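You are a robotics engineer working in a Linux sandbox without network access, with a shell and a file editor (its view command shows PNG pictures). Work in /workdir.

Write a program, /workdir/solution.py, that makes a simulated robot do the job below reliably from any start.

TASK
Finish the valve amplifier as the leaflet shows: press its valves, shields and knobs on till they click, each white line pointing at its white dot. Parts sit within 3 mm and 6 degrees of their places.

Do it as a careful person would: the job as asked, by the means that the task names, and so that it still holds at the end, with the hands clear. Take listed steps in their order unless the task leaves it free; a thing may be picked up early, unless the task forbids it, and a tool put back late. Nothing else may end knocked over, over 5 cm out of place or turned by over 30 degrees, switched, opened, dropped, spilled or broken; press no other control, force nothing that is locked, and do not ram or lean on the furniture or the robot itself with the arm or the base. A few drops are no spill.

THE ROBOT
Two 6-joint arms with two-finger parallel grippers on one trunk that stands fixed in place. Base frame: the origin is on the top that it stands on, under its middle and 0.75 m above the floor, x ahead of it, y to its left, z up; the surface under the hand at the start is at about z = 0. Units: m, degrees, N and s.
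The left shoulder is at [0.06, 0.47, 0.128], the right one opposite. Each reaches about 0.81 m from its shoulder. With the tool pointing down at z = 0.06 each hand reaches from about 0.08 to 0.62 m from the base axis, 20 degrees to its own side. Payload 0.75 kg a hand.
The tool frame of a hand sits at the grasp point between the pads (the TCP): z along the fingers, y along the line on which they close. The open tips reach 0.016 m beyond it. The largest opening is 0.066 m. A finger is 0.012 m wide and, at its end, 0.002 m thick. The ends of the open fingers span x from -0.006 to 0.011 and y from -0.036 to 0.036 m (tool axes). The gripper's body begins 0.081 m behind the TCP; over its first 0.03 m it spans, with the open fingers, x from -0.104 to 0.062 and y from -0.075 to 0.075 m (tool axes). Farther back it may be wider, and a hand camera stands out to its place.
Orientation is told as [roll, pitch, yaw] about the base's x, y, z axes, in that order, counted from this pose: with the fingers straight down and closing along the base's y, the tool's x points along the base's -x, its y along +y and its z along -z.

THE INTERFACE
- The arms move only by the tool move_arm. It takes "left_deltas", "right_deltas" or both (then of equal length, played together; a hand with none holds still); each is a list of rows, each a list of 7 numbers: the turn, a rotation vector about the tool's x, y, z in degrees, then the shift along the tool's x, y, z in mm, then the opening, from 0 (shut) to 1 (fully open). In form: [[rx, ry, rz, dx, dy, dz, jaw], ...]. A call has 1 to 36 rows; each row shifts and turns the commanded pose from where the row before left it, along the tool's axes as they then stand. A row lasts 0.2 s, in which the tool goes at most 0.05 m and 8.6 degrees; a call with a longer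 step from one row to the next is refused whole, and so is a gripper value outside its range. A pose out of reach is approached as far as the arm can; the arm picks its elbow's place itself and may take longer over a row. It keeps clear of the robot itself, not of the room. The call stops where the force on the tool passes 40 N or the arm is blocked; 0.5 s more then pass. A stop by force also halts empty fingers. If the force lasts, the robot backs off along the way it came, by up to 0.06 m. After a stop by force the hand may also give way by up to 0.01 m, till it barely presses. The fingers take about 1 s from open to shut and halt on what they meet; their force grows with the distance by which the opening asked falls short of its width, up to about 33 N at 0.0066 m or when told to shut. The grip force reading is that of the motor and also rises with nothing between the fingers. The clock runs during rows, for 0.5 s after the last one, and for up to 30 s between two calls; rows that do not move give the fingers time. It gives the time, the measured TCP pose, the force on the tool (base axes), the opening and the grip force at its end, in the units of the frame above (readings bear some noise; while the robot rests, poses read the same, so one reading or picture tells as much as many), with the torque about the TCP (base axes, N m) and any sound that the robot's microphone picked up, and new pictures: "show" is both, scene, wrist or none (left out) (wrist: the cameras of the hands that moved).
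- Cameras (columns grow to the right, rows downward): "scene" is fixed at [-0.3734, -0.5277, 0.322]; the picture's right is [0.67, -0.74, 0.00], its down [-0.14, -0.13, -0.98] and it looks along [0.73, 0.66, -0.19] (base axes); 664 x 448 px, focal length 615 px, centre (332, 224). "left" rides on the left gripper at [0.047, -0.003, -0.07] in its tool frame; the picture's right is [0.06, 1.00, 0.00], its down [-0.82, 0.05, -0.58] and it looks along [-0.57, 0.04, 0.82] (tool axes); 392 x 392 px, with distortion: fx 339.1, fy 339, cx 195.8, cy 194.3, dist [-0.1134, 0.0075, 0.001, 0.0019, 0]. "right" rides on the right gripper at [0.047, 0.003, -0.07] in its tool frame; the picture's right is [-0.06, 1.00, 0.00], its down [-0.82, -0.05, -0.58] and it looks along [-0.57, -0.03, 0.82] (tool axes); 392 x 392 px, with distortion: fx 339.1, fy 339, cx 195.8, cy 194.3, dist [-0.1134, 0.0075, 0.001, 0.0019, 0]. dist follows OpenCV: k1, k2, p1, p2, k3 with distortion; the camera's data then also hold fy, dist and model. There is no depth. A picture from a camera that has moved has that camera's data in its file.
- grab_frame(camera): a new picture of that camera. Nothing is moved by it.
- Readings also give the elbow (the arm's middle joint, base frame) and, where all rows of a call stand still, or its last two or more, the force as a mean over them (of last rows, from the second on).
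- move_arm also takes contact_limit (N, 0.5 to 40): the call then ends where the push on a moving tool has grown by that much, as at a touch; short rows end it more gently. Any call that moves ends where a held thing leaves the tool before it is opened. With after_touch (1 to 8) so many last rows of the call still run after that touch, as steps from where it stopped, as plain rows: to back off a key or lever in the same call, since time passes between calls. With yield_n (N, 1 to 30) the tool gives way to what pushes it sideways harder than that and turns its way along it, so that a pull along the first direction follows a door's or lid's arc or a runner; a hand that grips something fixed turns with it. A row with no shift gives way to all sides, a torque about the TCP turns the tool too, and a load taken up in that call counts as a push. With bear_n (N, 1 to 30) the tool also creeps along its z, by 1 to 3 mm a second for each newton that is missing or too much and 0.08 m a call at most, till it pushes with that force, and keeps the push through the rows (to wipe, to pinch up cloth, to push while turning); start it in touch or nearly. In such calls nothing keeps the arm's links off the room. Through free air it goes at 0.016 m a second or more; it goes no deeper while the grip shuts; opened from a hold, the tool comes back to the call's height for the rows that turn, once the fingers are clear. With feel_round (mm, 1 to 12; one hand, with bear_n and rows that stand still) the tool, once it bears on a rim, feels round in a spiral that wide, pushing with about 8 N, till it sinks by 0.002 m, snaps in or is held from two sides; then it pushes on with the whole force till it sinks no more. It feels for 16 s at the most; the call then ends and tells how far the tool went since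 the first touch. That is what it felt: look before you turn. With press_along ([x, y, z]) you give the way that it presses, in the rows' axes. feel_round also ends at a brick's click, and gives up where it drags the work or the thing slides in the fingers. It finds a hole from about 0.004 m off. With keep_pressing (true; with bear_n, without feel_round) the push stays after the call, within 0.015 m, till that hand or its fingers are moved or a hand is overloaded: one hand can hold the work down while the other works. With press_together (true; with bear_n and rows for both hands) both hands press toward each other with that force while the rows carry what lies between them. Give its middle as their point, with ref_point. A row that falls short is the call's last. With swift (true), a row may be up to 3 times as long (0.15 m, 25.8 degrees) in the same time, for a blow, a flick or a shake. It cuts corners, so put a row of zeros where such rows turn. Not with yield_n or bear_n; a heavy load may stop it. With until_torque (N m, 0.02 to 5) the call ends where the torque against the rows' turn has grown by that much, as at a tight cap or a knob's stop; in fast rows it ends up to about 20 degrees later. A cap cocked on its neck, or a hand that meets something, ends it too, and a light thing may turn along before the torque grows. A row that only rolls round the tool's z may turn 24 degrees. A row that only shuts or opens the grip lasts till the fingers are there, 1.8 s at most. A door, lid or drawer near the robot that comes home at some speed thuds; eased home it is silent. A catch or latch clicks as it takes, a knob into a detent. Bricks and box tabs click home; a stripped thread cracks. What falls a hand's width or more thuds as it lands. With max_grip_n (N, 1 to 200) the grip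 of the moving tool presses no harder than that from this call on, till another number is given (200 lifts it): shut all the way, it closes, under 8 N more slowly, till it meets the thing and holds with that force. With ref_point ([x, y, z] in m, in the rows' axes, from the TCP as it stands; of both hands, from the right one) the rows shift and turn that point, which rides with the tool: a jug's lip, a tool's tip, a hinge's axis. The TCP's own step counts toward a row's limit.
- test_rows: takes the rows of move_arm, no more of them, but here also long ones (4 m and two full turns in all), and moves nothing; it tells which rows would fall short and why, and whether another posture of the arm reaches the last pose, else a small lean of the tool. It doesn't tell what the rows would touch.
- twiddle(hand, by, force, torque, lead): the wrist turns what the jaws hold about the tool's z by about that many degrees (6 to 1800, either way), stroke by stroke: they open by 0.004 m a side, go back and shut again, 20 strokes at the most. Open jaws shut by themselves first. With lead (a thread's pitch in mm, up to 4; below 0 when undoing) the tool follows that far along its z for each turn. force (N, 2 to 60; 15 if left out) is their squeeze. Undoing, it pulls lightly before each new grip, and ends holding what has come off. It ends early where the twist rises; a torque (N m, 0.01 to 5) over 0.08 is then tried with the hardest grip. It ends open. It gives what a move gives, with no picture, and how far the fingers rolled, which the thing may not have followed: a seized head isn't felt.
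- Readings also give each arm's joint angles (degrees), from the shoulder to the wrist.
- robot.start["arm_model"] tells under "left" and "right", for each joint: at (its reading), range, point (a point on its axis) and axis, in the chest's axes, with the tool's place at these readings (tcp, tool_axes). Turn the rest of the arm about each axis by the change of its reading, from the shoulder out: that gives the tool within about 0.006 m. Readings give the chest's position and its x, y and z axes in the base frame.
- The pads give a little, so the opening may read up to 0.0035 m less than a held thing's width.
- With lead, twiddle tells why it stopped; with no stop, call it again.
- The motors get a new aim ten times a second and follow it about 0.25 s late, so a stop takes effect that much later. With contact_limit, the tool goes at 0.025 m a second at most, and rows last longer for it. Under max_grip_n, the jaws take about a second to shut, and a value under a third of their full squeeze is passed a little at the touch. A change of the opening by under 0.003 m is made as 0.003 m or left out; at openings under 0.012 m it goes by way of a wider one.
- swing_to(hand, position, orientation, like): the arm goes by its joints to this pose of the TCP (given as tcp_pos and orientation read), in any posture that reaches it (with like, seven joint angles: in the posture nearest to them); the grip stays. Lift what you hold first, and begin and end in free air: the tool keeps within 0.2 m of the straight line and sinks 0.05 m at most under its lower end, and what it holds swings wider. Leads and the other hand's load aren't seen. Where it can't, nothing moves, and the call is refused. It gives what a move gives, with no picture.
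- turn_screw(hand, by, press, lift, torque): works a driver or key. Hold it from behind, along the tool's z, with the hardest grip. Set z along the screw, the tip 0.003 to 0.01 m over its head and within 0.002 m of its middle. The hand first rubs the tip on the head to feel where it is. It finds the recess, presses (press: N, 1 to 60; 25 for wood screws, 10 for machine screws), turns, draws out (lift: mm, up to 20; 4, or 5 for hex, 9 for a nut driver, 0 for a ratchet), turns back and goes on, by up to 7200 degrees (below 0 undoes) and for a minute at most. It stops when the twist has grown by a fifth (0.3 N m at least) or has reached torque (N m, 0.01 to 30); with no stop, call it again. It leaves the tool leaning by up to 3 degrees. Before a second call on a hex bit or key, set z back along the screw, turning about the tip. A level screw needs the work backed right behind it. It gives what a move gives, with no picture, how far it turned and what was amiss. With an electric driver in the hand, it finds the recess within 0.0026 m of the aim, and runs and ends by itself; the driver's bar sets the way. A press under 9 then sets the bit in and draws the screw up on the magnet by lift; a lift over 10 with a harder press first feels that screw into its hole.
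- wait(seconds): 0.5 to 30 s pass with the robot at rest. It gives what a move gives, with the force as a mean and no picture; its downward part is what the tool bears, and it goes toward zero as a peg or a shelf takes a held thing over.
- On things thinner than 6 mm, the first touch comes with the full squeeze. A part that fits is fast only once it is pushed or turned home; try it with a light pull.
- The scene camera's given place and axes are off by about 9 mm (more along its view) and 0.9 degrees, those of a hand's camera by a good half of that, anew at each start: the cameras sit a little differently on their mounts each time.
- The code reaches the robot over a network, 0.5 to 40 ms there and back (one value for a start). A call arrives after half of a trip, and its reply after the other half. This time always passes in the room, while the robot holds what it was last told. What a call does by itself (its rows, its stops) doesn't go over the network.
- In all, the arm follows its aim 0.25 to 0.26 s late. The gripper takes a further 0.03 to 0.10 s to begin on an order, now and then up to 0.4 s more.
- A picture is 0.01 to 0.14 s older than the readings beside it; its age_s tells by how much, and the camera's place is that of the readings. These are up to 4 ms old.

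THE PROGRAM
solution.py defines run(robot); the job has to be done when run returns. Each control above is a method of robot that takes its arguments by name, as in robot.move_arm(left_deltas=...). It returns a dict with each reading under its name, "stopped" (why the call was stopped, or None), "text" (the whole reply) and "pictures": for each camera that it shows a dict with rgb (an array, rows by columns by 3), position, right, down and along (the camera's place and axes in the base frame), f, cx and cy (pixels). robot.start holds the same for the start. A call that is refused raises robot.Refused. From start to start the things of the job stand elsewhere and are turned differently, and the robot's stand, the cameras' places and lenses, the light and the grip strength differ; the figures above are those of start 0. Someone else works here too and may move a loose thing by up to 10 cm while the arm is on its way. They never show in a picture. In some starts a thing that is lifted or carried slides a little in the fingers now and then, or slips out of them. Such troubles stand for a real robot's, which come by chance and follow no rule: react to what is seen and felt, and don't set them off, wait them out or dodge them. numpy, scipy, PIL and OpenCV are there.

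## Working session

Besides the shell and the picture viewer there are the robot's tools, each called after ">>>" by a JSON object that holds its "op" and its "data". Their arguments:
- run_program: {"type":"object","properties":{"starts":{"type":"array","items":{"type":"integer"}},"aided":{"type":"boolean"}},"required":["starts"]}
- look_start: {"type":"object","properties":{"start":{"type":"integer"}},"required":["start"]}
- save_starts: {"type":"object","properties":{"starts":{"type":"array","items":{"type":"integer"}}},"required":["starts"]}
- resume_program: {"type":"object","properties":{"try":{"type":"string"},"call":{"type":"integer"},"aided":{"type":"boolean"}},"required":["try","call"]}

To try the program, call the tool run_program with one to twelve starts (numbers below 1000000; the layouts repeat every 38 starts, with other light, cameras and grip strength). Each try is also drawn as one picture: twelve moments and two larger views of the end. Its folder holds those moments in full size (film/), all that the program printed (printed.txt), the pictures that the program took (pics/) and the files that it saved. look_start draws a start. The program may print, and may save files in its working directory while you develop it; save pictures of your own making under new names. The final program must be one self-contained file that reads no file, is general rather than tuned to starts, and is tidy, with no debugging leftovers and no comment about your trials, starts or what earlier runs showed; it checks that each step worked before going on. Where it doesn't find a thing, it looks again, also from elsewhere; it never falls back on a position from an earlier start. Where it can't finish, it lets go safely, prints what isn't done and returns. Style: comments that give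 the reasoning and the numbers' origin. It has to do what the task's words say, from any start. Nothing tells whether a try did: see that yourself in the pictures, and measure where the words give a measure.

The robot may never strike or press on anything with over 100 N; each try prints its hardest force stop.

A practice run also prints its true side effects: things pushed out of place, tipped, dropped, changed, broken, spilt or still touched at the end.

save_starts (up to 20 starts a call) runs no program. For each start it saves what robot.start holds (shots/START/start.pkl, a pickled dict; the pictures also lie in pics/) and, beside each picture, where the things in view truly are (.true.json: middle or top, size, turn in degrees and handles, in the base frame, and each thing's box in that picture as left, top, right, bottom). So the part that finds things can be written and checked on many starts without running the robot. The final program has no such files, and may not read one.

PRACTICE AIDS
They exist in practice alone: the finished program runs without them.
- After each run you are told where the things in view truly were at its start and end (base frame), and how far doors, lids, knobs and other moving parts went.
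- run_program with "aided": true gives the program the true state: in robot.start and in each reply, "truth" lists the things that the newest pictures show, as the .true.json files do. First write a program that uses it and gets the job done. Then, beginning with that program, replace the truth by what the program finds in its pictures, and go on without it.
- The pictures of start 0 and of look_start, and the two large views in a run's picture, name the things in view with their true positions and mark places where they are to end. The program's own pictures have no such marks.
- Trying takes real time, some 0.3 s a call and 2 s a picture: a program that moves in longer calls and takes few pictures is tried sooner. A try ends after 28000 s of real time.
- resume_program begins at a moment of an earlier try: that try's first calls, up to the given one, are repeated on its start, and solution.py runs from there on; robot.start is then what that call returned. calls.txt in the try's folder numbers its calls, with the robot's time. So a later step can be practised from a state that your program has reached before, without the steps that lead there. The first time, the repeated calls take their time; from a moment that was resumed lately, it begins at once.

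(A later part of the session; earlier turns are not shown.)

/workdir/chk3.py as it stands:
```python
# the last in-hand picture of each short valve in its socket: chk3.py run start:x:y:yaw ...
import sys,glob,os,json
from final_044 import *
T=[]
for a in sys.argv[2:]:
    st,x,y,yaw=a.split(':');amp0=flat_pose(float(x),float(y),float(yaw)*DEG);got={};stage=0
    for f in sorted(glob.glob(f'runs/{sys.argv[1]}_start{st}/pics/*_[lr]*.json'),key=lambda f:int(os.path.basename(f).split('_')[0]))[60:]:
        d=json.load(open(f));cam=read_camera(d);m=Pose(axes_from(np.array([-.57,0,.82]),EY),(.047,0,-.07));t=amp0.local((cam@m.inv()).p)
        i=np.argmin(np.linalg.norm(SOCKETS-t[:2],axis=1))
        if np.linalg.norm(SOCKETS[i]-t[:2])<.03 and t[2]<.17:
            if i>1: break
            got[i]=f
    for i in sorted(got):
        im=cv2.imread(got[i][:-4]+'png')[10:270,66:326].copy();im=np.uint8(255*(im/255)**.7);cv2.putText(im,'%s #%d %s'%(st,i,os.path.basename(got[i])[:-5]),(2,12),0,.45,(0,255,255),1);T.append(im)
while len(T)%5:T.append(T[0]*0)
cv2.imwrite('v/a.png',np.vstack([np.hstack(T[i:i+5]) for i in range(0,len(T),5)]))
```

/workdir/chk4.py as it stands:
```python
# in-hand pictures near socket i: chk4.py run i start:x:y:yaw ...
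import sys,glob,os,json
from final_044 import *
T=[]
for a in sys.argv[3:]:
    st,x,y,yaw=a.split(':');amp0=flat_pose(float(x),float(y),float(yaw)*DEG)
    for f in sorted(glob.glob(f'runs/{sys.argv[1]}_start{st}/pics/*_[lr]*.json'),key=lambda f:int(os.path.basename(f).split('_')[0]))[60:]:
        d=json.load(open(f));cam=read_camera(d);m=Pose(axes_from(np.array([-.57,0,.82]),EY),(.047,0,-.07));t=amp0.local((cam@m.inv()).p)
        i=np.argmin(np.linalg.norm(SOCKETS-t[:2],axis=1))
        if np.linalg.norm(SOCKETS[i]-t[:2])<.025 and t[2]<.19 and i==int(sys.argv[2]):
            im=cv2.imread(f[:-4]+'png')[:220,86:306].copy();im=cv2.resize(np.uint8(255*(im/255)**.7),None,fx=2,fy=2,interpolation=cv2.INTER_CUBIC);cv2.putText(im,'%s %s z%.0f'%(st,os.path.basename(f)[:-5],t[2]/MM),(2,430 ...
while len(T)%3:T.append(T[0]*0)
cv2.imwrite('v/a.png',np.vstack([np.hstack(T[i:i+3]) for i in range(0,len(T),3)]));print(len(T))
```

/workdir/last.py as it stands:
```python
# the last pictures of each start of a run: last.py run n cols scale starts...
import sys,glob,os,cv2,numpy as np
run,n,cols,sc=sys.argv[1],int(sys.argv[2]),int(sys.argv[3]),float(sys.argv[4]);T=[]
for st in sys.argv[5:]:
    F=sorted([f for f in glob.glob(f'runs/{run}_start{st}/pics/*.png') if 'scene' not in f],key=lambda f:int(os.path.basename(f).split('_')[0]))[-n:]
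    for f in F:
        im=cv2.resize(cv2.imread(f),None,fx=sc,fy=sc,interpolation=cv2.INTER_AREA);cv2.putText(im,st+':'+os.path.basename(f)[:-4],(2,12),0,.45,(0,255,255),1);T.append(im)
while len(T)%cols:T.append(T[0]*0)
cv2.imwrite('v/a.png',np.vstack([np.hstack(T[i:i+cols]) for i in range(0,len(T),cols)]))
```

>>> {"op": "run_program", "data": {"starts": [273,274,275,276,277,278,279,280,281,282,283,284]}}

```text
start 273: the program ran to its end; ended at 2620 s after 1221 calls; force stops 0; side effects: none; picture: runs/053_start273/film.png
truly, at the start (base frame, m): valve amplifier middle [0.272, 0.005, 0.051], turned -4.0 degrees; short valve middle [0.288, 0.294, 0.015], turned 72.0 degrees; short valve middle [0.265, 0.114, 0.015], turned -94.0 degrees; tall valve middle [0.33, 0.246, 0.058], turned -90.0 degrees; tall valve middle [0.345, 0.124, 0.015], turned -120.0 degrees; valve shield middle [0.365, -0.115, 0.018], turned 94.0 degrees; valve shield middle [0.388, -0.291, 0.019], turned -92.0 degrees; pointer knob middle [0.212, -0.134, 0.011], turned 9.0 degrees; pointer knob middle [0.279, -0.156, 0.017], turned 11.0 degrees; pointer knob middle [0.219, -0.255, 0.017], turned 105.0 degrees; knob board middle [0.292, -0.214, 0.004], turned -86.0 degrees; valve board middle [0.295, 0.215, 0.012], turned -90.0 degrees; red plug middle [0.262, -0.341, 0.007], turned 90.0 degrees; red patch lead middle [0.391, -0.362, 0.003]; red plug middle [0.262, -0.383, 0.007], turned 90.0 degrees; amplifier leaflet middle [0.558, 0.12, 0.133], turned -98.0 degrees
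truly, at the end (base frame, m): valve amplifier middle [0.272, 0.005, 0.051], turned -4.0 degrees; short valve middle [0.247, 0.005, 0.086], turned -4.0 degrees; tall valve middle [0.298, 0.001, 0.099], turned -5.0 degrees; tall valve middle [0.347, -0.003, 0.099], turned -5.0 degrees; valve shield middle [0.247, 0.005, 0.088], turned 45.0 degrees; valve shield middle [0.197, 0.008, 0.088], turned -82.0 degrees; pointer knob middle [0.206, -0.05, 0.061], turned -5.0 degrees; pointer knob middle [0.268, -0.055, 0.061], turned -5.0 degrees; synthesizer tune knob middle [0.358, -0.546, 0.064], turned to 135.0 degrees (shut 0.0, open 270.0); synthesizer speed knob middle [0.358, -0.602, 0.064], turned to 135.0 degrees (shut 0.0, open 270.0); green plug middle [0.262, -0.466, 0.007], turned 90.0 degrees; green plug middle [0.262, -0.424, 0.007], turned 90.0 degrees; red plug middle [0.262, -0.383, 0.007], turned 90.0 degrees; synthesizer decay knob middle [0.358, -0.658, 0.064], turned to 135.0 degrees (shut 0.0, open 270.0); patch synthesizer middle [0.302, -0.63, 0.029], turned -90.0 degrees; red plug middle [0.262, -0.341, 0.007], turned 90.0 degrees
truly, parts that move: synthesizer tune knob turns from 0 (shut) to 270 (open) degrees: 135 at the start, 135 to 135 on the way, 135 at the end; synthesizer speed knob turns from 0 (shut) to 270 (open) degrees: 135 at the start, 135 to 135 on the way, 135 at the end; synthesizer decay knob turns from 0 (shut) to 270 (open) degrees: 135 at the start, 135 to 135 on the way, 135 at the end
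Setback: a knob is not where it was.

start 274: the program ran to its end; ended at 2848 s after 1338 calls; force stops 0; side effects: none; picture: runs/053_start274/film.png
truly, at the start (base frame, m): valve amplifier middle [0.305, 0.15, 0.051], turned -90.0 degrees; short valve middle [0.204, 0.403, 0.015], turned 172.0 degrees; short valve middle [0.285, 0.286, 0.038], turned 165.0 degrees; tall valve middle [0.329, 0.531, 0.015], turned -92.0 degrees; tall valve middle [0.379, 0.29, 0.015], turned -65.0 degrees; valve shield middle [0.388, -0.051, 0.024], turned 60.0 degrees; valve shield middle [0.343, -0.109, 0.046], turned -93.0 degrees; pointer knob middle [0.242, -0.03, 0.017], turned -93.0 degrees; pointer knob middle [0.293, 0.015, 0.011], turned -12.0 degrees; pointer knob middle [0.247, -0.075, 0.017], turned 5.0 degrees; synthesizer speed knob middle [0.358, -0.452, 0.064], turned to 135.0 degrees (shut 0.0, open 270.0); synthesizer decay knob middle [0.358, -0.508, 0.064], turned to 135.0 degrees (shut 0.0, open 270.0); synthesizer tune knob middle [0.358, -0.396, 0.064], turned to 135.0 degrees (shut 0.0, open 270.0); synthesizer level knob middle [0.358, -0.564, 0.064], turned to 135.0 degrees (shut 0.0, open 270.0); patch synthesizer middle [0.302, -0.48, 0.029], turned -90.0 degrees; green patch lead middle [0.391, -0.295, 0.003]
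truly, at the end (base frame, m): valve amplifier middle [0.305, 0.15, 0.051], turned -90.0 degrees; tall valve middle [0.303, 0.075, 0.099], turned -88.0 degrees; tall valve middle [0.303, 0.124, 0.099], turned -88.0 degrees; valve shield middle [0.303, 0.225, 0.088], turned 122.0 degrees; valve shield middle [0.303, 0.175, 0.088], turned -141.0 degrees; pointer knob middle [0.245, 0.15, 0.061], turned -91.0 degrees; pointer knob middle [0.245, 0.088, 0.061], turned -90.0 degrees; pointer knob middle [0.245, 0.212, 0.061], turned -89.0 degrees; synthesizer speed knob middle [0.358, -0.452, 0.064], turned to 135.0 degrees (shut 0.0, open 270.0); synthesizer decay knob middle [0.358, -0.508, 0.064], turned to 135.0 degrees (shut 0.0, open 270.0); synthesizer tune knob middle [0.358, -0.396, 0.064], turned to 135.0 degrees (shut 0.0, open 270.0); synthesizer level knob middle [0.358, -0.564, 0.064], turned to 135.0 degrees (shut 0.0, open 270.0); patch synthesizer middle [0.302, -0.48, 0.029], turned -90.0 degrees; valve board middle [0.294, 0.365, 0.012], turned -90.0 degrees; orange t-shirt middle [0.385, 0.619, 0.034], its own corners (two of the hem, then the upper outer ends) [[0.464, 0.623, 0.001], [0.394, 0.611, 0.001], [0.331, 0.714, 0.001], [0.438, 0.557, 0.001]], the middle of its top edge [0.304, 0.631, 0.01], 17% lying open; green plug middle [0.262, -0.316, 0.007], turned 90.0 degrees
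truly, parts that move: synthesizer speed knob turns from 0 (shut) to 270 (open) degrees: 135 at the start, 135 to 135 on the way, 135 at the end; synthesizer decay knob turns from 0 (shut) to 270 (open) degrees: 135 at the start, 135 to 135 on the way, 135 at the end; synthesizer tune knob turns from 0 (shut) to 270 (open) degrees: 135 at the start, 135 to 135 on the way, 135 at the end; synthesizer level knob turns from 0 (shut) to 270 (open) degrees: 135 at the start, 135 to 135 on the way, 135 at the end
Setback: a shield has slid so that it can't be brought to its place.
Setback: a knob has slid so that it can't be brought to its place.

start 275: the program ran to its end; ended at 1763 s after 874 calls; force stops 0; side effects: none; picture: runs/053_start275/film.png
truly, at the start (base frame, m): valve amplifier middle [0.321, 0.062, 0.051], turned 86.0 degrees; short valve middle [0.143, 0.353, 0.015], turned -15.0 degrees; short valve middle [0.26, 0.234, 0.045], turned -90.0 degrees; tall valve middle [0.397, 0.289, 0.015], turned -8.0 degrees; tall valve middle [0.33, 0.234, 0.058], turned -90.0 degrees; valve shield middle [0.352, -0.119, 0.046], turned -79.0 degrees; valve shield middle [0.371, -0.248, 0.018], turned -106.0 degrees; pointer knob middle [0.23, -0.161, 0.017], turned 154.0 degrees; pointer knob middle [0.309, -0.131, 0.017], turned 7.0 degrees; pointer knob middle [0.208, -0.236, 0.009], turned 21.0 degrees; knob board middle [0.31, -0.162, 0.004], turned -79.0 degrees; valve board middle [0.295, 0.265, 0.012], turned -90.0 degrees; amplifier leaflet middle [0.571, -0.039, 0.133], turned -88.0 degrees; red plug middle [0.262, -0.291, 0.007], turned 90.0 degrees; red plug middle [0.262, -0.333, 0.007], turned 90.0 degrees; red patch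 lead middle [0.392, -0.312, 0.003]
truly, at the end (base frame, m): valve amplifier middle [0.321, 0.062, 0.051], turned 86.0 degrees; short valve middle [0.322, 0.036, 0.086], turned 86.0 degrees; short valve middle [0.318, -0.013, 0.086], turned 86.0 degrees; tall valve middle [0.329, 0.136, 0.099], turned 86.0 degrees; tall valve middle [0.325, 0.087, 0.099], turned 87.0 degrees; valve shield middle [0.322, 0.036, 0.088], turned 24.0 degrees; valve shield middle [0.318, -0.013, 0.088], turned -149.0 degrees; pointer knob middle [0.377, -0.005, 0.061], turned 85.0 degrees; pointer knob middle [0.381, 0.057, 0.061], turned 86.0 degrees; pointer knob middle [0.386, 0.119, 0.061], turned 87.0 degrees; synthesizer tune knob middle [0.358, -0.496, 0.064], turned to 135.0 degrees (shut 0.0, open 270.0); synthesizer speed knob middle [0.358, -0.552, 0.064], turned to 135.0 degrees (shut 0.0, open 270.0); synthesizer decay knob middle [0.358, -0.608, 0.064], turned to 135.0 degrees (shut 0.0, open 270.0); patch synthesizer middle [0.302, -0.58, 0.029], turned -90.0 degrees; orange t-shirt middle [0.384, 0.519, 0.034], its own corners (two of the hem, then the upper outer ends) [[0.464, 0.523, 0.001], [0.393, 0.511, 0.001], [0.331, 0.614, 0.001], [0.438, 0.458, 0.001]], the middle of its top edge [0.304, 0.531, 0.01], 17% lying open; green plug middle [0.262, -0.416, 0.007], turned 90.0 degrees
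truly, parts that move: synthesizer tune knob turns from 0 (shut) to 270 (open) degrees: 135 at the start, 135 to 135 on the way, 135 at the end; synthesizer speed knob turns from 0 (shut) to 270 (open) degrees: 135 at the start, 135 to 135 on the way, 135 at the end; synthesizer decay knob turns from 0 (shut) to 270 (open) degrees: 135 at the start, 135 to 135 on the way, 135 at the end

start 276: the program ran to its end; ended at 2149 s after 1029 calls; force stops 0; side effects: none; picture: runs/053_start276/film.png
truly, at the start (base frame, m): valve amplifier middle [0.305, 0.05, 0.051], turned -90.0 degrees; short valve middle [0.268, 0.298, 0.045], turned -92.0 degrees; short valve middle [0.266, 0.236, 0.045], turned -92.0 degrees; tall valve middle [0.343, 0.345, 0.015], turned -102.0 degrees; tall valve middle [0.326, 0.187, 0.015], turned -94.0 degrees; valve shield middle [0.353, -0.118, 0.026], turned 165.0 degrees; valve shield middle [0.351, -0.229, 0.026], turned -22.0 degrees; pointer knob middle [0.218, -0.121, 0.017], turned -50.0 degrees; pointer knob middle [0.283, -0.147, 0.017], turned -173.0 degrees; pointer knob middle [0.232, -0.191, 0.017], turned -115.0 degrees; valve board middle [0.302, 0.266, 0.012], turned -92.0 degrees; knob board middle [0.288, -0.171, 0.004], turned -81.0 degrees; amplifier leaflet middle [0.564, 0.125, 0.133], turned -86.0 degrees; red plug middle [0.262, -0.291, 0.007], turned 90.0 degrees; red patch lead middle [0.391, -0.312, 0.003]; red plug middle [0.262, -0.333, 0.007], turned 90.0 degrees
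truly, at the end (base frame, m): valve amplifier middle [0.305, 0.05, 0.051], turned -90.0 degrees; short valve middle [0.303, 0.075, 0.086], turned -88.0 degrees; short valve middle [0.303, 0.125, 0.086], turned -89.0 degrees; tall valve middle [0.303, 0.024, 0.099], turned -88.0 degrees; tall valve middle [0.303, -0.025, 0.099], turned -87.0 degrees; valve shield middle [0.303, 0.075, 0.088], turned 21.0 degrees; valve shield middle [0.303, 0.125, 0.088], turned -170.0 degrees; pointer knob middle [0.245, 0.112, 0.061], turned -89.0 degrees; pointer knob middle [0.245, -0.012, 0.061], turned -90.0 degrees; pointer knob middle [0.245, 0.05, 0.061], turned -89.0 degrees; synthesizer tune knob middle [0.358, -0.496, 0.064], turned to 135.0 degrees (shut 0.0, open 270.0); synthesizer speed knob middle [0.358, -0.552, 0.064], turned to 135.0 degrees (shut 0.0, open 270.0); synthesizer decay knob middle [0.358, -0.608, 0.064], turned to 135.0 degrees (shut 0.0, open 270.0); patch synthesizer middle [0.302, -0.58, 0.029], turned -90.0 degrees; orange t-shirt middle [0.385, 0.519, 0.034], its own corners (two of the hem, then the upper outer ends) [[0.464, 0.523, 0.001], [0.394, 0.511, 0.001], [0.331, 0.614, 0.001], [0.438, 0.457, 0.001]], the middle of its top edge [0.304, 0.531, 0.01], 17% lying open; green plug middle [0.262, -0.416, 0.007], turned 90.0 degrees
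truly, parts that move: synthesizer tune knob turns from 0 (shut) to 270 (open) degrees: 135 at the start, 135 to 135 on the way, 135 at the end; synthesizer speed knob turns from 0 (shut) to 270 (open) degrees: 135 at the start, 135 to 135 on the way, 135 at the end; synthesizer decay knob turns from 0 (shut) to 270 (open) degrees: 135 at the start, 135 to 135 on the way, 135 at the end

start 277: the program ran to its end; ended at 1727 s after 838 calls; force stops 0; side effects: none; picture: runs/053_start277/film.png
truly, at the start (base frame, m): valve amplifier middle [0.276, 0.06, 0.051], turned 13.0 degrees; short valve middle [0.244, 0.377, 0.015], turned 13.0 degrees; short valve middle [0.269, 0.241, 0.045], turned -87.0 degrees; tall valve middle [0.335, 0.306, 0.058], turned -87.0 degrees; tall valve middle [0.338, 0.244, 0.058], turned -87.0 degrees; valve shield middle [0.407, -0.143, 0.019], turned 154.0 degrees; valve shield middle [0.263, -0.2, 0.027], turned 140.0 degrees; pointer knob middle [0.209, -0.155, 0.017], turned 56.0 degrees; pointer knob middle [0.265, -0.095, 0.017], turned -164.0 degrees; pointer knob middle [0.207, -0.202, 0.017], turned -165.0 degrees; valve board middle [0.302, 0.273, 0.012], turned -87.0 degrees; knob board middle [0.26, -0.149, 0.004], turned -101.0 degrees; amplifier leaflet middle [0.55, -0.015, 0.133], turned -97.0 degrees; red plug middle [0.262, -0.291, 0.007], turned 90.0 degrees; red plug middle [0.262, -0.333, 0.007], turned 90.0 degrees; red patch lead middle [0.392, -0.312, 0.003]
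truly, at the end (base frame, m): valve amplifier middle [0.276, 0.06, 0.051], turned 13.0 degrees; short valve middle [0.252, 0.052, 0.086], turned 14.0 degrees; short valve middle [0.203, 0.041, 0.086], turned 14.0 degrees; tall valve middle [0.349, 0.075, 0.099], turned 16.0 degrees; tall valve middle [0.302, 0.064, 0.099], turned 12.0 degrees; valve shield middle [0.252, 0.052, 0.088], turned 120.0 degrees; valve shield middle [0.203, 0.041, 0.088], turned -75.0 degrees; pointer knob middle [0.229, -0.013, 0.061], turned 12.0 degrees; pointer knob middle [0.289, 0.001, 0.061], turned 13.0 degrees; pointer knob middle [0.35, 0.015, 0.061], turned 13.0 degrees; synthesizer tune knob middle [0.358, -0.496, 0.064], turned to 135.0 degrees (shut 0.0, open 270.0); synthesizer speed knob middle [0.358, -0.552, 0.064], turned to 135.0 degrees (shut 0.0, open 270.0); synthesizer decay knob middle [0.358, -0.608, 0.064], turned to 135.0 degrees (shut 0.0, open 270.0); orange t-shirt middle [0.384, 0.519, 0.034], its own corners (two of the hem, then the upper outer ends) [[0.464, 0.523, 0.001], [0.393, 0.511, 0.001], [0.331, 0.614, 0.001], [0.438, 0.458, 0.001]], the middle of its top edge [0.304, 0.531, 0.01], 17% lying open; patch synthesizer middle [0.302, -0.58, 0.029], turned -90.0 degrees; green plug middle [0.262, -0.416, 0.007], turned 90.0 degrees
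truly, parts that move: synthesizer tune knob turns from 0 (shut) to 270 (open) degrees: 135 at the start, 135 to 135 on the way, 135 at the end; synthesizer speed knob turns from 0 (shut) to 270 (open) degrees: 135 at the start, 135 to 135 on the way, 135 at the end; synthesizer decay knob turns from 0 (shut) to 270 (open) degrees: 135 at the start, 135 to 135 on the way, 135 at the end
Setback: a short valve is not where it was.

start 278: the program ran to its end; ended at 1923 s after 909 calls; force stops 0; side effects: none; picture: runs/053_start278/film.png
truly, at the start (base frame, m): valve amplifier middle [0.305, -0.05, 0.051], turned -90.0 degrees; short valve middle [0.26, 0.196, 0.045], turned -90.0 degrees; short valve middle [0.301, 0.085, 0.038], turned 148.0 degrees; tall valve middle [0.33, 0.196, 0.058], turned -90.0 degrees; tall valve middle [0.373, 0.08, 0.015], turned -84.0 degrees; valve shield middle [0.355, -0.251, 0.027], turned -153.0 degrees; valve shield middle [0.358, -0.371, 0.019], turned -82.0 degrees; pointer knob middle [0.245, -0.209, 0.017], turned -37.0 degrees; pointer knob middle [0.295, -0.279, 0.017], turned -85.0 degrees; pointer knob middle [0.237, -0.322, 0.017], turned -53.0 degrees; knob board middle [0.313, -0.258, 0.004], turned -88.0 degrees; valve board middle [0.295, 0.165, 0.012], turned -90.0 degrees; amplifier leaflet middle [0.553, -0.109, 0.133], turned -83.0 degrees; red plug middle [0.262, -0.391, 0.007], turned 90.0 degrees; red patch lead middle [0.391, -0.412, 0.003]; green patch lead middle [0.391, -0.495, 0.003]
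truly, at the end (base frame, m): valve amplifier middle [0.305, -0.05, 0.051], turned -90.0 degrees; short valve middle [0.303, 0.025, 0.086], turned -89.0 degrees; short valve middle [0.303, -0.025, 0.086], turned -90.0 degrees; tall valve middle [0.303, -0.076, 0.099], turned -90.0 degrees; tall valve middle [0.303, -0.125, 0.099], turned -88.0 degrees; valve shield middle [0.303, 0.025, 0.088], turned -151.0 degrees; valve shield middle [0.303, -0.025, 0.088], turned 137.0 degrees; pointer knob middle [0.245, -0.05, 0.061], turned -90.0 degrees; pointer knob middle [0.245, -0.112, 0.061], turned -90.0 degrees; pointer knob middle [0.245, 0.012, 0.061], turned -90.0 degrees; synthesizer tune knob middle [0.358, -0.596, 0.064], turned to 135.0 degrees (shut 0.0, open 270.0); green plug middle [0.262, -0.474, 0.007], turned 90.0 degrees; red plug middle [0.262, -0.433, 0.007], turned 90.0 degrees; orange t-shirt middle [0.385, 0.419, 0.034], its own corners (two of the hem, then the upper outer ends) [[0.464, 0.423, 0.001], [0.394, 0.411, 0.001], [0.331, 0.514, 0.001], [0.438, 0.357, 0.001]], the middle of its top edge [0.304, 0.431, 0.01], 17% lying open; green plug middle [0.262, -0.516, 0.007], turned 90.0 degrees; red plug middle [0.262, -0.391, 0.007], turned 90.0 degrees
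truly, parts that move: synthesizer tune knob turns from 0 (shut) to 270 (open) degrees: 135 at the start, 135 to 135 on the way, 135 at the end

start 279: the program ran to its end; ended at 2088 s after 1009 calls; force stops 0; side effects: none; picture: runs/053_start279/film.png
truly, at the start (base frame, m): valve amplifier middle [0.305, 0.05, 0.051], turned -90.0 degrees; short valve middle [0.26, 0.296, 0.045], turned -90.0 degrees; short valve middle [0.26, 0.234, 0.045], turned -90.0 degrees; tall valve middle [0.46, 0.284, 0.015], turned 179.0 degrees; tall valve middle [0.342, 0.176, 0.015], turned -90.0 degrees; valve shield middle [0.366, -0.131, 0.026], turned -165.0 degrees; valve shield middle [0.379, -0.201, 0.025], turned -65.0 degrees; pointer knob middle [0.242, -0.119, 0.017], turned -96.0 degrees; pointer knob middle [0.282, -0.116, 0.017], turned 12.0 degrees; pointer knob middle [0.224, -0.194, 0.017], turned 175.0 degrees; valve board middle [0.295, 0.265, 0.012], turned -90.0 degrees; knob board middle [0.293, -0.164, 0.004], turned -96.0 degrees; amplifier leaflet middle [0.563, -0.042, 0.133], turned -82.0 degrees; red plug middle [0.262, -0.291, 0.007], turned 90.0 degrees; red patch lead middle [0.391, -0.312, 0.003]; orange t-shirt middle [0.385, 0.519, 0.034], its own corners (two of the hem, then the upper outer ends) [[0.464, 0.523, 0.001], [0.394, 0.511, 0.001], [0.331, 0.614, 0.001], [0.438, 0.457, 0.001]], the middle of its top edge [0.304, 0.531, 0.01], 17% lying open
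truly, at the end (base frame, m): valve amplifier middle [0.305, 0.05, 0.051], turned -90.0 degrees; short valve middle [0.303, 0.075, 0.086], turned -90.0 degrees; short valve middle [0.303, 0.125, 0.086], turned -90.0 degrees; tall valve middle [0.303, -0.025, 0.099], turned -90.0 degrees; tall valve middle [0.303, 0.024, 0.099], turned -90.0 degrees; valve shield middle [0.303, 0.075, 0.088], turned -151.0 degrees; valve shield middle [0.303, 0.125, 0.088], turned -55.0 degrees; pointer knob middle [0.245, 0.05, 0.061], turned -90.0 degrees; pointer knob middle [0.245, 0.112, 0.061], turned -90.0 degrees; pointer knob middle [0.245, -0.012, 0.061], turned -90.0 degrees; synthesizer tune knob middle [0.358, -0.496, 0.064], turned to 135.0 degrees (shut 0.0, open 270.0); synthesizer speed knob middle [0.358, -0.552, 0.064], turned to 135.0 degrees (shut 0.0, open 270.0); synthesizer decay knob middle [0.358, -0.608, 0.064], turned to 135.0 degrees (shut 0.0, open 270.0); patch synthesizer middle [0.302, -0.58, 0.029], turned -90.0 degrees; orange t-shirt middle [0.385, 0.519, 0.034], its own corners (two of the hem, then the upper outer ends) [[0.464, 0.523, 0.001], [0.394, 0.511, 0.001], [0.331, 0.614, 0.001], [0.438, 0.457, 0.001]], the middle of its top edge [0.304, 0.531, 0.01], 17% lying open; green plug middle [0.262, -0.416, 0.007], turned 90.0 degrees
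truly, parts that move: synthesizer tune knob turns from 0 (shut) to 270 (open) degrees: 135 at the start, 135 to 135 on the way, 135 at the end; synthesizer speed knob turns from 0 (shut) to 270 (open) degrees: 135 at the start, 135 to 135 on the way, 135 at the end; synthesizer decay knob turns from 0 (shut) to 270 (open) degrees: 135 at the start, 135 to 135 on the way, 135 at the end

start 280: the program ran to its end; ended at 2309 s after 1125 calls; force stops 0; side effects: none; picture: runs/053_start280/film.png
truly, at the start (base frame, m): valve amplifier middle [0.305, 0.05, 0.051], turned -90.0 degrees; short valve middle [0.232, 0.359, 0.015], turned 106.0 degrees; short valve middle [0.247, 0.18, 0.015], turned -102.0 degrees; tall valve middle [0.33, 0.296, 0.058], turned -90.0 degrees; tall valve middle [0.33, 0.234, 0.058], turned -90.0 degrees; valve shield middle [0.345, -0.128, 0.046], turned -90.0 degrees; valve shield middle [0.47, -0.243, 0.019], turned 162.0 degrees; pointer knob middle [0.257, -0.107, 0.017], turned -29.0 degrees; pointer knob middle [0.302, -0.086, 0.013], turned 79.0 degrees; pointer knob middle [0.246, -0.158, 0.017], turned -11.0 degrees; knob board middle [0.295, -0.162, 0.004], turned -90.0 degrees; valve board middle [0.295, 0.265, 0.012], turned -90.0 degrees; amplifier leaflet middle [0.542, 0.157, 0.133], turned -98.0 degrees; red plug middle [0.262, -0.291, 0.007], turned 90.0 degrees; red patch lead middle [0.392, -0.312, 0.003]; red plug middle [0.262, -0.333, 0.007], turned 90.0 degrees
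truly, at the end (base frame, m): valve amplifier middle [0.305, 0.05, 0.051], turned -90.0 degrees; short valve middle [0.303, 0.125, 0.086], turned -88.0 degrees; tall valve middle [0.303, 0.024, 0.099], turned -89.0 degrees; valve shield middle [0.303, 0.075, 0.088], turned 180.0 degrees; valve shield middle [0.303, 0.125, 0.088], turned 133.0 degrees; pointer knob middle [0.245, 0.05, 0.061], turned -90.0 degrees; pointer knob middle [0.245, 0.112, 0.061], turned -90.0 degrees; synthesizer tune knob middle [0.358, -0.496, 0.064], turned to 135.0 degrees (shut 0.0, open 270.0); synthesizer speed knob middle [0.358, -0.552, 0.064], turned to 135.0 degrees (shut 0.0, open 270.0); synthesizer decay knob middle [0.358, -0.608, 0.064], turned to 135.0 degrees (shut 0.0, open 270.0); patch synthesizer middle [0.302, -0.58, 0.029], turned -90.0 degrees; green plug middle [0.262, -0.416, 0.007], turned 90.0 degrees; orange t-shirt middle [0.384, 0.519, 0.034], its own corners (two of the hem, then the upper outer ends) [[0.464, 0.523, 0.001], [0.393, 0.511, 0.001], [0.331, 0.614, 0.001], [0.438, 0.458, 0.001]], the middle of its top edge [0.304, 0.531, 0.01], 17% lying open; green plug middle [0.262, -0.374, 0.007], turned 90.0 degrees; synthesizer level knob middle [0.358, -0.664, 0.064], turned to 135.0 degrees (shut 0.0, open 270.0); red plug middle [0.262, -0.333, 0.007], turned 90.0 degrees
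truly, parts that move: synthesizer tune knob turns from 0 (shut) to 270 (open) degrees: 135 at the start, 135 to 135 on the way, 135 at the end; synthesizer speed knob turns from 0 (shut) to 270 (open) degrees: 135 at the start, 135 to 135 on the way, 135 at the end; synthesizer decay knob turns from 0 (shut) to 270 (open) degrees: 135 at the start, 135 to 135 on the way, 135 at the end; synthesizer level knob turns from 0 (shut) to 270 (open) degrees: 135 at the start, 135 to 135 on the way, 135 at the end
Setback: there is no way there.
Setback: a knob has slid so that it can't be brought to its place.

start 281: the program ran to its end; ended at 2119 s after 1013 calls; force stops 0; side effects: none; picture: runs/053_start281/film.png
truly, at the start (base frame, m): valve amplifier middle [0.317, 0.046, 0.051], turned 98.0 degrees; short valve middle [0.154, 0.328, 0.015], turned 81.0 degrees; short valve middle [0.17, 0.257, 0.015], turned 176.0 degrees; tall valve middle [0.33, 0.289, 0.058], turned -94.0 degrees; tall valve middle [0.325, 0.228, 0.058], turned -94.0 degrees; valve shield middle [0.354, -0.125, 0.046], turned -86.0 degrees; valve shield middle [0.371, -0.234, 0.024], turned -165.0 degrees; pointer knob middle [0.294, -0.168, 0.017], turned 57.0 degrees; pointer knob middle [0.309, -0.105, 0.017], turned -179.0 degrees; pointer knob middle [0.235, -0.191, 0.017], turned -79.0 degrees; knob board middle [0.306, -0.162, 0.004], turned -86.0 degrees; valve board middle [0.292, 0.261, 0.012], turned -94.0 degrees; red plug middle [0.262, -0.291, 0.007], turned 90.0 degrees; amplifier leaflet middle [0.578, 0.062, 0.133], turned -93.0 degrees; red patch lead middle [0.392, -0.312, 0.003]; red plug middle [0.262, -0.333, 0.007], turned 90.0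 degrees
truly, at the end (base frame, m): valve amplifier middle [0.317, 0.046, 0.051], turned 98.0 degrees; tall valve middle [0.316, 0.072, 0.099], turned 98.0 degrees; tall valve middle [0.309, 0.121, 0.099], turned 97.0 degrees; valve shield middle [0.323, 0.021, 0.088], turned 11.0 degrees; valve shield middle [0.329, -0.028, 0.088], turned -108.0 degrees; pointer knob middle [0.368, 0.115, 0.061], turned 98.0 degrees; synthesizer tune knob middle [0.358, -0.496, 0.064], turned to 135.0 degrees (shut 0.0, open 270.0); synthesizer speed knob middle [0.358, -0.552, 0.064], turned to 135.0 degrees (shut 0.0, open 270.0); synthesizer decay knob middle [0.358, -0.608, 0.064], turned to 135.0 degrees (shut 0.0, open 270.0); orange t-shirt middle [0.384, 0.519, 0.034], its own corners (two of the hem, then the upper outer ends) [[0.464, 0.523, 0.001], [0.393, 0.511, 0.001], [0.331, 0.614, 0.001], [0.438, 0.458, 0.001]], the middle of its top edge [0.304, 0.531, 0.01], 17% lying open; patch synthesizer middle [0.302, -0.58, 0.029], turned -90.0 degrees; green plug middle [0.262, -0.416, 0.007], turned 90.0 degrees; green plug middle [0.262, -0.374, 0.007], turned 90.0 degrees; synthesizer level knob middle [0.358, -0.664, 0.064], turned to 135.0 degrees (shut 0.0, open 270.0); red plug middle [0.262, -0.333, 0.007], turned 90.0 degrees; green patch lead middle [0.392, -0.394, 0.003]
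truly, parts that move: synthesizer tune knob turns from 0 (shut) to 270 (open) degrees: 135 at the start, 135 to 135 on the way, 135 at the end; synthesizer speed knob turns from 0 (shut) to 270 (open) degrees: 135 at the start, 135 to 135 on the way, 135 at the end; synthesizer decay knob turns from 0 (shut) to 270 (open) degrees: 135 at the start, 135 to 135 on the way, 135 at the end; synthesizer level knob turns from 0 (shut) to 270 (open) degrees: 135 at the start, 135 to 135 on the way, 135 at the end
Setback: a short valve is not where it was.

start 282: the program ran to its end; ended at 2244 s after 1112 calls; force stops 0; side effects: none; picture: runs/053_start282/film.png
truly, at the start (base frame, m): valve amplifier middle [0.271, 0.098, 0.051], turned 177.0 degrees; short valve middle [0.247, 0.404, 0.015], turned 87.0 degrees; short valve middle [0.181, 0.343, 0.015], turned -106.0 degrees; tall valve middle [0.33, 0.346, 0.058], turned -90.0 degrees; tall valve middle [0.489, 0.309, 0.015], turned 5.0 degrees; valve shield middle [0.386, -0.028, 0.019], turned 77.0 degrees; valve shield middle [0.324, -0.199, 0.018], turned -111.0 degrees; pointer knob middle [0.221, -0.091, 0.013], turned 165.0 degrees; pointer knob middle [0.312, -0.12, 0.017], turned 29.0 degrees; pointer knob middle [0.245, -0.13, 0.017], turned -75.0 degrees; knob board middle [0.31, -0.106, 0.004], turned -98.0 degrees; valve board middle [0.295, 0.315, 0.012], turned -90.0 degrees; amplifier leaflet middle [0.573, 0.038, 0.133], turned -92.0 degrees; red plug middle [0.262, -0.241, 0.007], turned 90.0 degrees; red patch lead middle [0.392, -0.262, 0.003]; orange t-shirt middle [0.384, 0.569, 0.034], its own corners (two of the hem, then the upper outer ends) [[0.464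, 0.573, 0.001], [0.393, 0.561, 0.001], [0.331, 0.664, 0.001], [0.438, 0.508, 0.001]], the middle of its top edge [0.304, 0.581, 0.01], 17% lying open
truly, at the end (base frame, m): valve amplifier middle [0.271, 0.098, 0.051], turned 177.0 degrees; tall valve middle [0.245, 0.101, 0.099], turned 178.0 degrees; tall valve middle [0.196, 0.104, 0.099], turned 178.0 degrees; valve shield middle [0.346, 0.096, 0.088], turned 143.0 degrees; valve shield middle [0.296, 0.098, 0.088], turned -34.0 degrees; pointer knob middle [0.212, 0.161, 0.061], turned 177.0 degrees; pointer knob middle [0.335, 0.155, 0.061], turned 178.0 degrees; pointer knob middle [0.274, 0.158, 0.061], turned 178.0 degrees; synthesizer tune knob middle [0.358, -0.446, 0.064], turned to 135.0 degrees (shut 0.0, open 270.0); synthesizer speed knob middle [0.358, -0.502, 0.064], turned to 135.0 degrees (shut 0.0, open 270.0); synthesizer decay knob middle [0.358, -0.558, 0.064], turned to 135.0 degrees (shut 0.0, open 270.0); patch synthesizer middle [0.302, -0.53, 0.029], turned -90.0 degrees; synthesizer level knob middle [0.358, -0.614, 0.064], turned to 135.0 degrees (shut 0.0, open 270.0); orange t-shirt middle [0.384, 0.569, 0.034], its own corners (two of the hem, then the upper outer ends) [[0.464, 0.573, 0.001], [0.393, 0.561, 0.001], [0.331, 0.664, 0.001], [0.438, 0.508, 0.001]], the middle of its top edge [0.304, 0.581, 0.01], 17% lying open; green plug middle [0.262, -0.366, 0.007], turned 90.0 degrees; valve board middle [0.294, 0.315, 0.012], turned -90.0 degrees
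truly, parts that move: synthesizer tune knob turns from 0 (shut) to 270 (open) degrees: 135 at the start, 135 to 135 on the way, 135 at the end; synthesizer speed knob turns from 0 (shut) to 270 (open) degrees: 135 at the start, 135 to 135 on the way, 135 at the end; synthesizer decay knob turns from 0 (shut) to 270 (open) degrees: 135 at the start, 135 to 135 on the way, 135 at the end; synthesizer level knob turns from 0 (shut) to 270 (open) degrees: 135 at the start, 135 to 135 on the way, 135 at the end

start 283: the program ran to its end; ended at 2077 s after 983 calls; force stops 0; side effects: none; picture: runs/053_start283/film.png
truly, at the start (base frame, m): valve amplifier middle [0.305, 0.05, 0.051], turned -90.0 degrees; short valve middle [0.26, 0.296, 0.045], turned -90.0 degrees; short valve middle [0.158, 0.232, 0.015], turned 26.0 degrees; tall valve middle [0.478, 0.292, 0.015], turned -3.0 degrees; tall valve middle [0.318, 0.182, 0.015], turned -101.0 degrees; valve shield middle [0.306, -0.102, 0.026], turned 163.0 degrees; valve shield middle [0.346, -0.233, 0.025], turned -25.0 degrees; pointer knob middle [0.224, -0.099, 0.017], turned 42.0 degrees; pointer knob middle [0.283, -0.162, 0.017], turned -90.0 degrees; pointer knob middle [0.223, -0.192, 0.017], turned 12.0 degrees; valve board middle [0.295, 0.265, 0.012], turned -90.0 degrees; knob board middle [0.295, -0.162, 0.004], turned -90.0 degrees; amplifier leaflet middle [0.579, -0.018, 0.133], turned -97.0 degrees; red plug middle [0.262, -0.291, 0.007], turned 90.0 degrees; red patch lead middle [0.391, -0.312, 0.003]; red plug middle [0.262, -0.333, 0.007], turned 90.0 degrees
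truly, at the end (base frame, m): valve amplifier middle [0.305, 0.05, 0.051], turned -90.0 degrees; short valve middle [0.303, 0.125, 0.086], turned -88.0 degrees; short valve middle [0.303, 0.075, 0.086], turned -89.0 degrees; tall valve middle [0.303, 0.024, 0.099], turned -89.0 degrees; tall valve middle [0.303, -0.025, 0.099], turned -89.0 degrees; valve shield middle [0.303, 0.075, 0.088], turned -75.0 degrees; valve shield middle [0.303, 0.125, 0.088], turned -48.0 degrees; pointer knob middle [0.245, 0.05, 0.061], turned -90.0 degrees; pointer knob middle [0.245, -0.012, 0.061], turned -91.0 degrees; pointer knob middle [0.245, 0.112, 0.061], turned -87.0 degrees; synthesizer tune knob middle [0.358, -0.496, 0.064], turned to 135.0 degrees (shut 0.0, open 270.0); synthesizer speed knob middle [0.358, -0.552, 0.064], turned to 135.0 degrees (shut 0.0, open 270.0); synthesizer decay knob middle [0.358, -0.608, 0.064], turned to 135.0 degrees (shut 0.0, open 270.0); orange t-shirt middle [0.385, 0.519, 0.034], its own corners (two of the hem, then the upper outer ends) [[0.464, 0.523, 0.001], [0.394, 0.511, 0.001], [0.331, 0.614, 0.001], [0.438, 0.457, 0.001]], the middle of its top edge [0.304, 0.531, 0.01], 17% lying open; patch synthesizer middle [0.302, -0.58, 0.029], turned -90.0 degrees; green plug middle [0.262, -0.416, 0.007], turned 90.0 degrees
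truly, parts that move: synthesizer tune knob turns from 0 (shut) to 270 (open) degrees: 135 at the start, 135 to 135 on the way, 135 at the end; synthesizer speed knob turns from 0 (shut) to 270 (open) degrees: 135 at the start, 135 to 135 on the way, 135 at the end; synthesizer decay knob turns from 0 (shut) to 270 (open) degrees: 135 at the start, 135 to 135 on the way, 135 at the end
Setback: the fingers missed a tall valve.

start 284: the program ran to its end; ended at 2582 s after 1201 calls; force stops 0; side effects: none; picture: runs/053_start284/film.png
truly, at the start (base frame, m): valve amplifier middle [0.355, 0.031, 0.051], turned -89.0 degrees; short valve middle [0.24, 0.384, 0.015], turned 9.0 degrees; short valve middle [0.198, 0.152, 0.015], turned 80.0 degrees; tall valve middle [0.366, 0.373, 0.015], turned 177.0 degrees; tall valve middle [0.307, 0.173, 0.042], turned -64.0 degrees; valve shield middle [0.34, -0.143, 0.046], turned -97.0 degrees; valve shield middle [0.348, -0.212, 0.026], turned -166.0 degrees; pointer knob middle [0.237, -0.125, 0.017], turned -97.0 degrees; pointer knob middle [0.284, -0.13, 0.017], turned 86.0 degrees; pointer knob middle [0.207, -0.225, 0.017], turned -24.0 degrees; knob board middle [0.287, -0.171, 0.004], turned -97.0 degrees; valve board middle [0.295, 0.265, 0.012], turned -90.0 degrees; red plug middle [0.262, -0.291, 0.007], turned 90.0 degrees; red patch lead middle [0.391, -0.312, 0.003]; amplifier leaflet middle [0.584, 0.083, 0.133], turned -86.0 degrees; red plug middle [0.262, -0.333, 0.007], turned 90.0 degrees
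truly, at the end (base frame, m): valve amplifier middle [0.354, 0.031, 0.051], turned -89.0 degrees; short valve middle [0.352, 0.056, 0.086], turned -88.0 degrees; short valve middle [0.351, 0.106, 0.086], turned -89.0 degrees; tall valve middle [0.353, 0.005, 0.099], turned -89.0 degrees; tall valve middle [0.354, -0.044, 0.099], turned -89.0 degrees; valve shield middle [0.352, 0.056, 0.088], turned 174.0 degrees; valve shield middle [0.351, 0.106, 0.088], turned 4.0 degrees; pointer knob middle [0.294, 0.03, 0.061], turned -89.0 degrees; pointer knob middle [0.296, -0.032, 0.061], turned -89.0 degrees; pointer knob middle [0.293, 0.092, 0.061], turned -89.0 degrees; synthesizer tune knob middle [0.358, -0.496, 0.064], turned to 135.0 degrees (shut 0.0, open 270.0); synthesizer speed knob middle [0.358, -0.552, 0.064], turned to 135.0 degrees (shut 0.0, open 270.0); synthesizer decay knob middle [0.358, -0.608, 0.064], turned to 135.0 degrees (shut 0.0, open 270.0); patch synthesizer middle [0.302, -0.58, 0.029], turned -90.0 degrees; orange t-shirt middle [0.385, 0.519, 0.034], its own corners (two of the hem, then the upper outer ends) [[0.464, 0.523, 0.001], [0.394, 0.511, 0.001], [0.331, 0.614, 0.001], [0.438, 0.457, 0.001]], the middle of its top edge [0.304, 0.531, 0.01], 17% lying open; green plug middle [0.262, -0.416, 0.007], turned 90.0 degrees
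truly, parts that move: synthesizer speed knob turns from 0 (shut) to 270 (open) degrees: 135 at the start, 135 to 135 on the way, 135 at the end; synthesizer decay knob turns from 0 (shut) to 270 (open) degrees: 135 at the start, 135 to 135 on the way, 135 at the end; synthesizer level knob turns from 0 (shut) to 270 (open) degrees: 135 at the start, 135 to 135 on the way, 135 at the end; synthesizer tune knob turns from 0 (shut) to 270 (open) degrees: 135 at the start, 135 to 135 on the way, 135 at the end
Setback: a tall valve is not where it was.
Setback: a knob has tipped in the fingers.
```

```bash
cd /workdir && export OMP_NUM_THREADS=1 && python3 last.py 053 4 4 0.85 273 280 281 && cp v/a.png v/b.png && python3 chk3.py 053 273:.272:.005:-4 274:.305:.15:-90 280:.305:.05:-90 281:.317:.046:98 282:.271:.098:177 && cp v/a.png v/c.png && python3 chk4.py 053 3 280:.305:.05:-90 && python3 -c "
import cv2
a=cv2.imread('v/a.png');cv2.imwrite('v/a.png',cv2.resize(a,None,fx=.7,fy=.7,interpolation=cv2.INTER_AREA))"
```

```text
3
```

View /workdir/v/b.png

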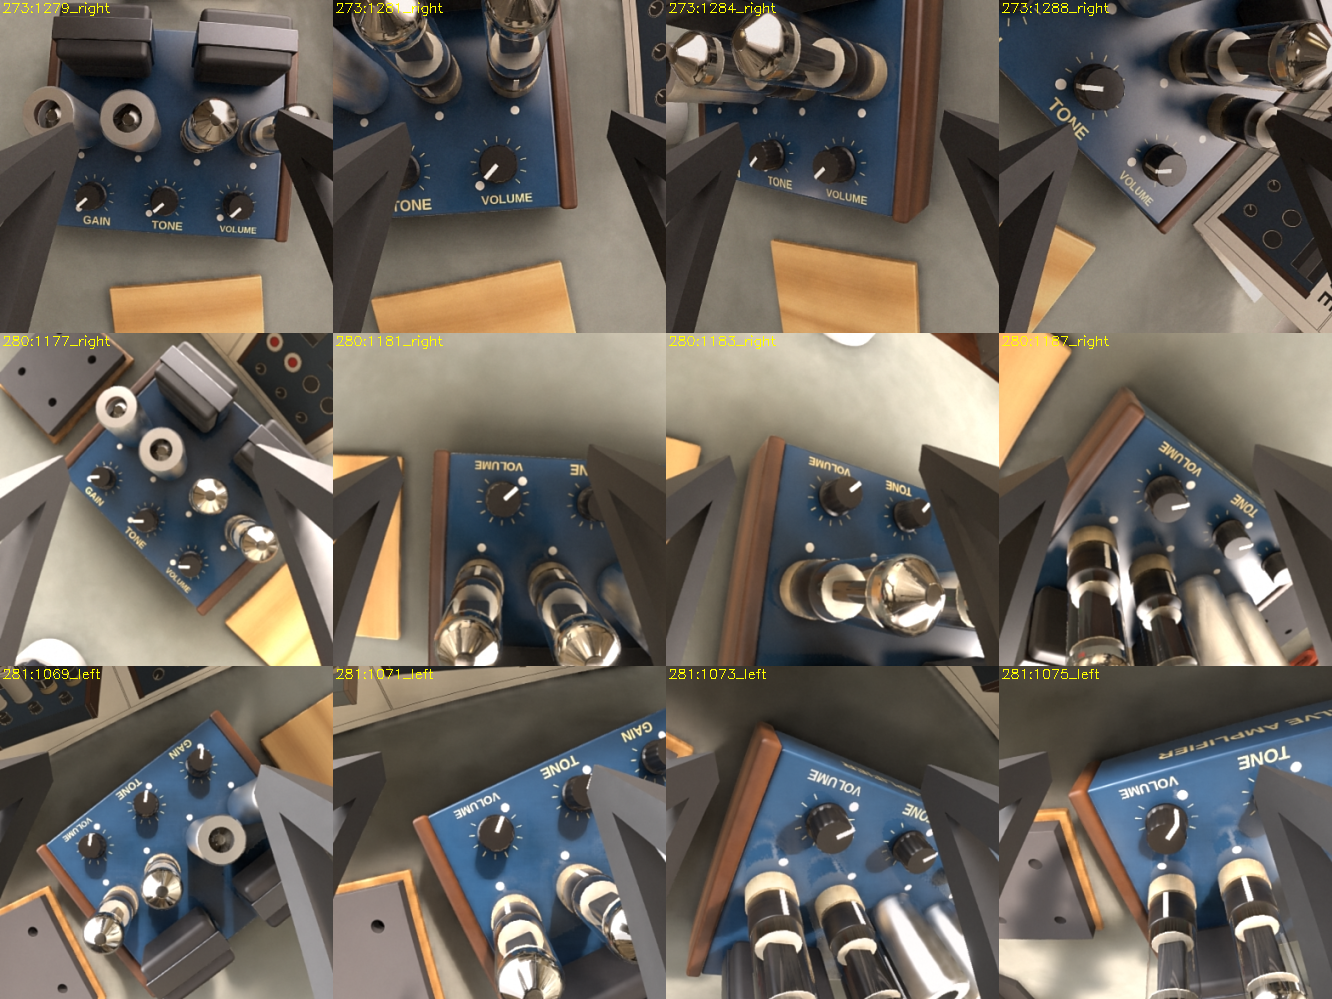

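View /workdir/v/c.png

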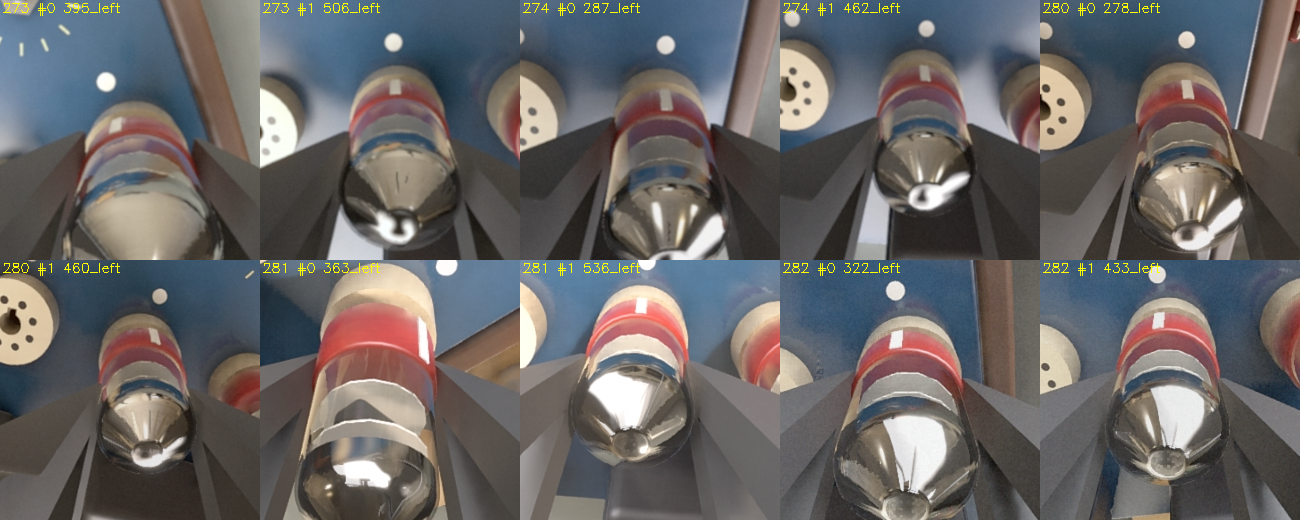

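View /workdir/v/a.png

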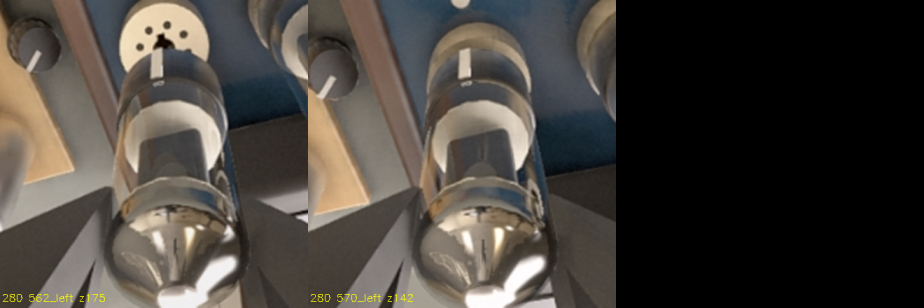

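```bash
cd /workdir && cat > solution.py <<'EOF'
def run(robot):
    for thing in robot.start.get("truth", []):
        if "valve" in thing["name"] or "pointer" in thing["name"]:
            print(thing["name"], thing["centre"], thing["yaw"], thing["tilt"])
EOF
```

```text
(no output)
```

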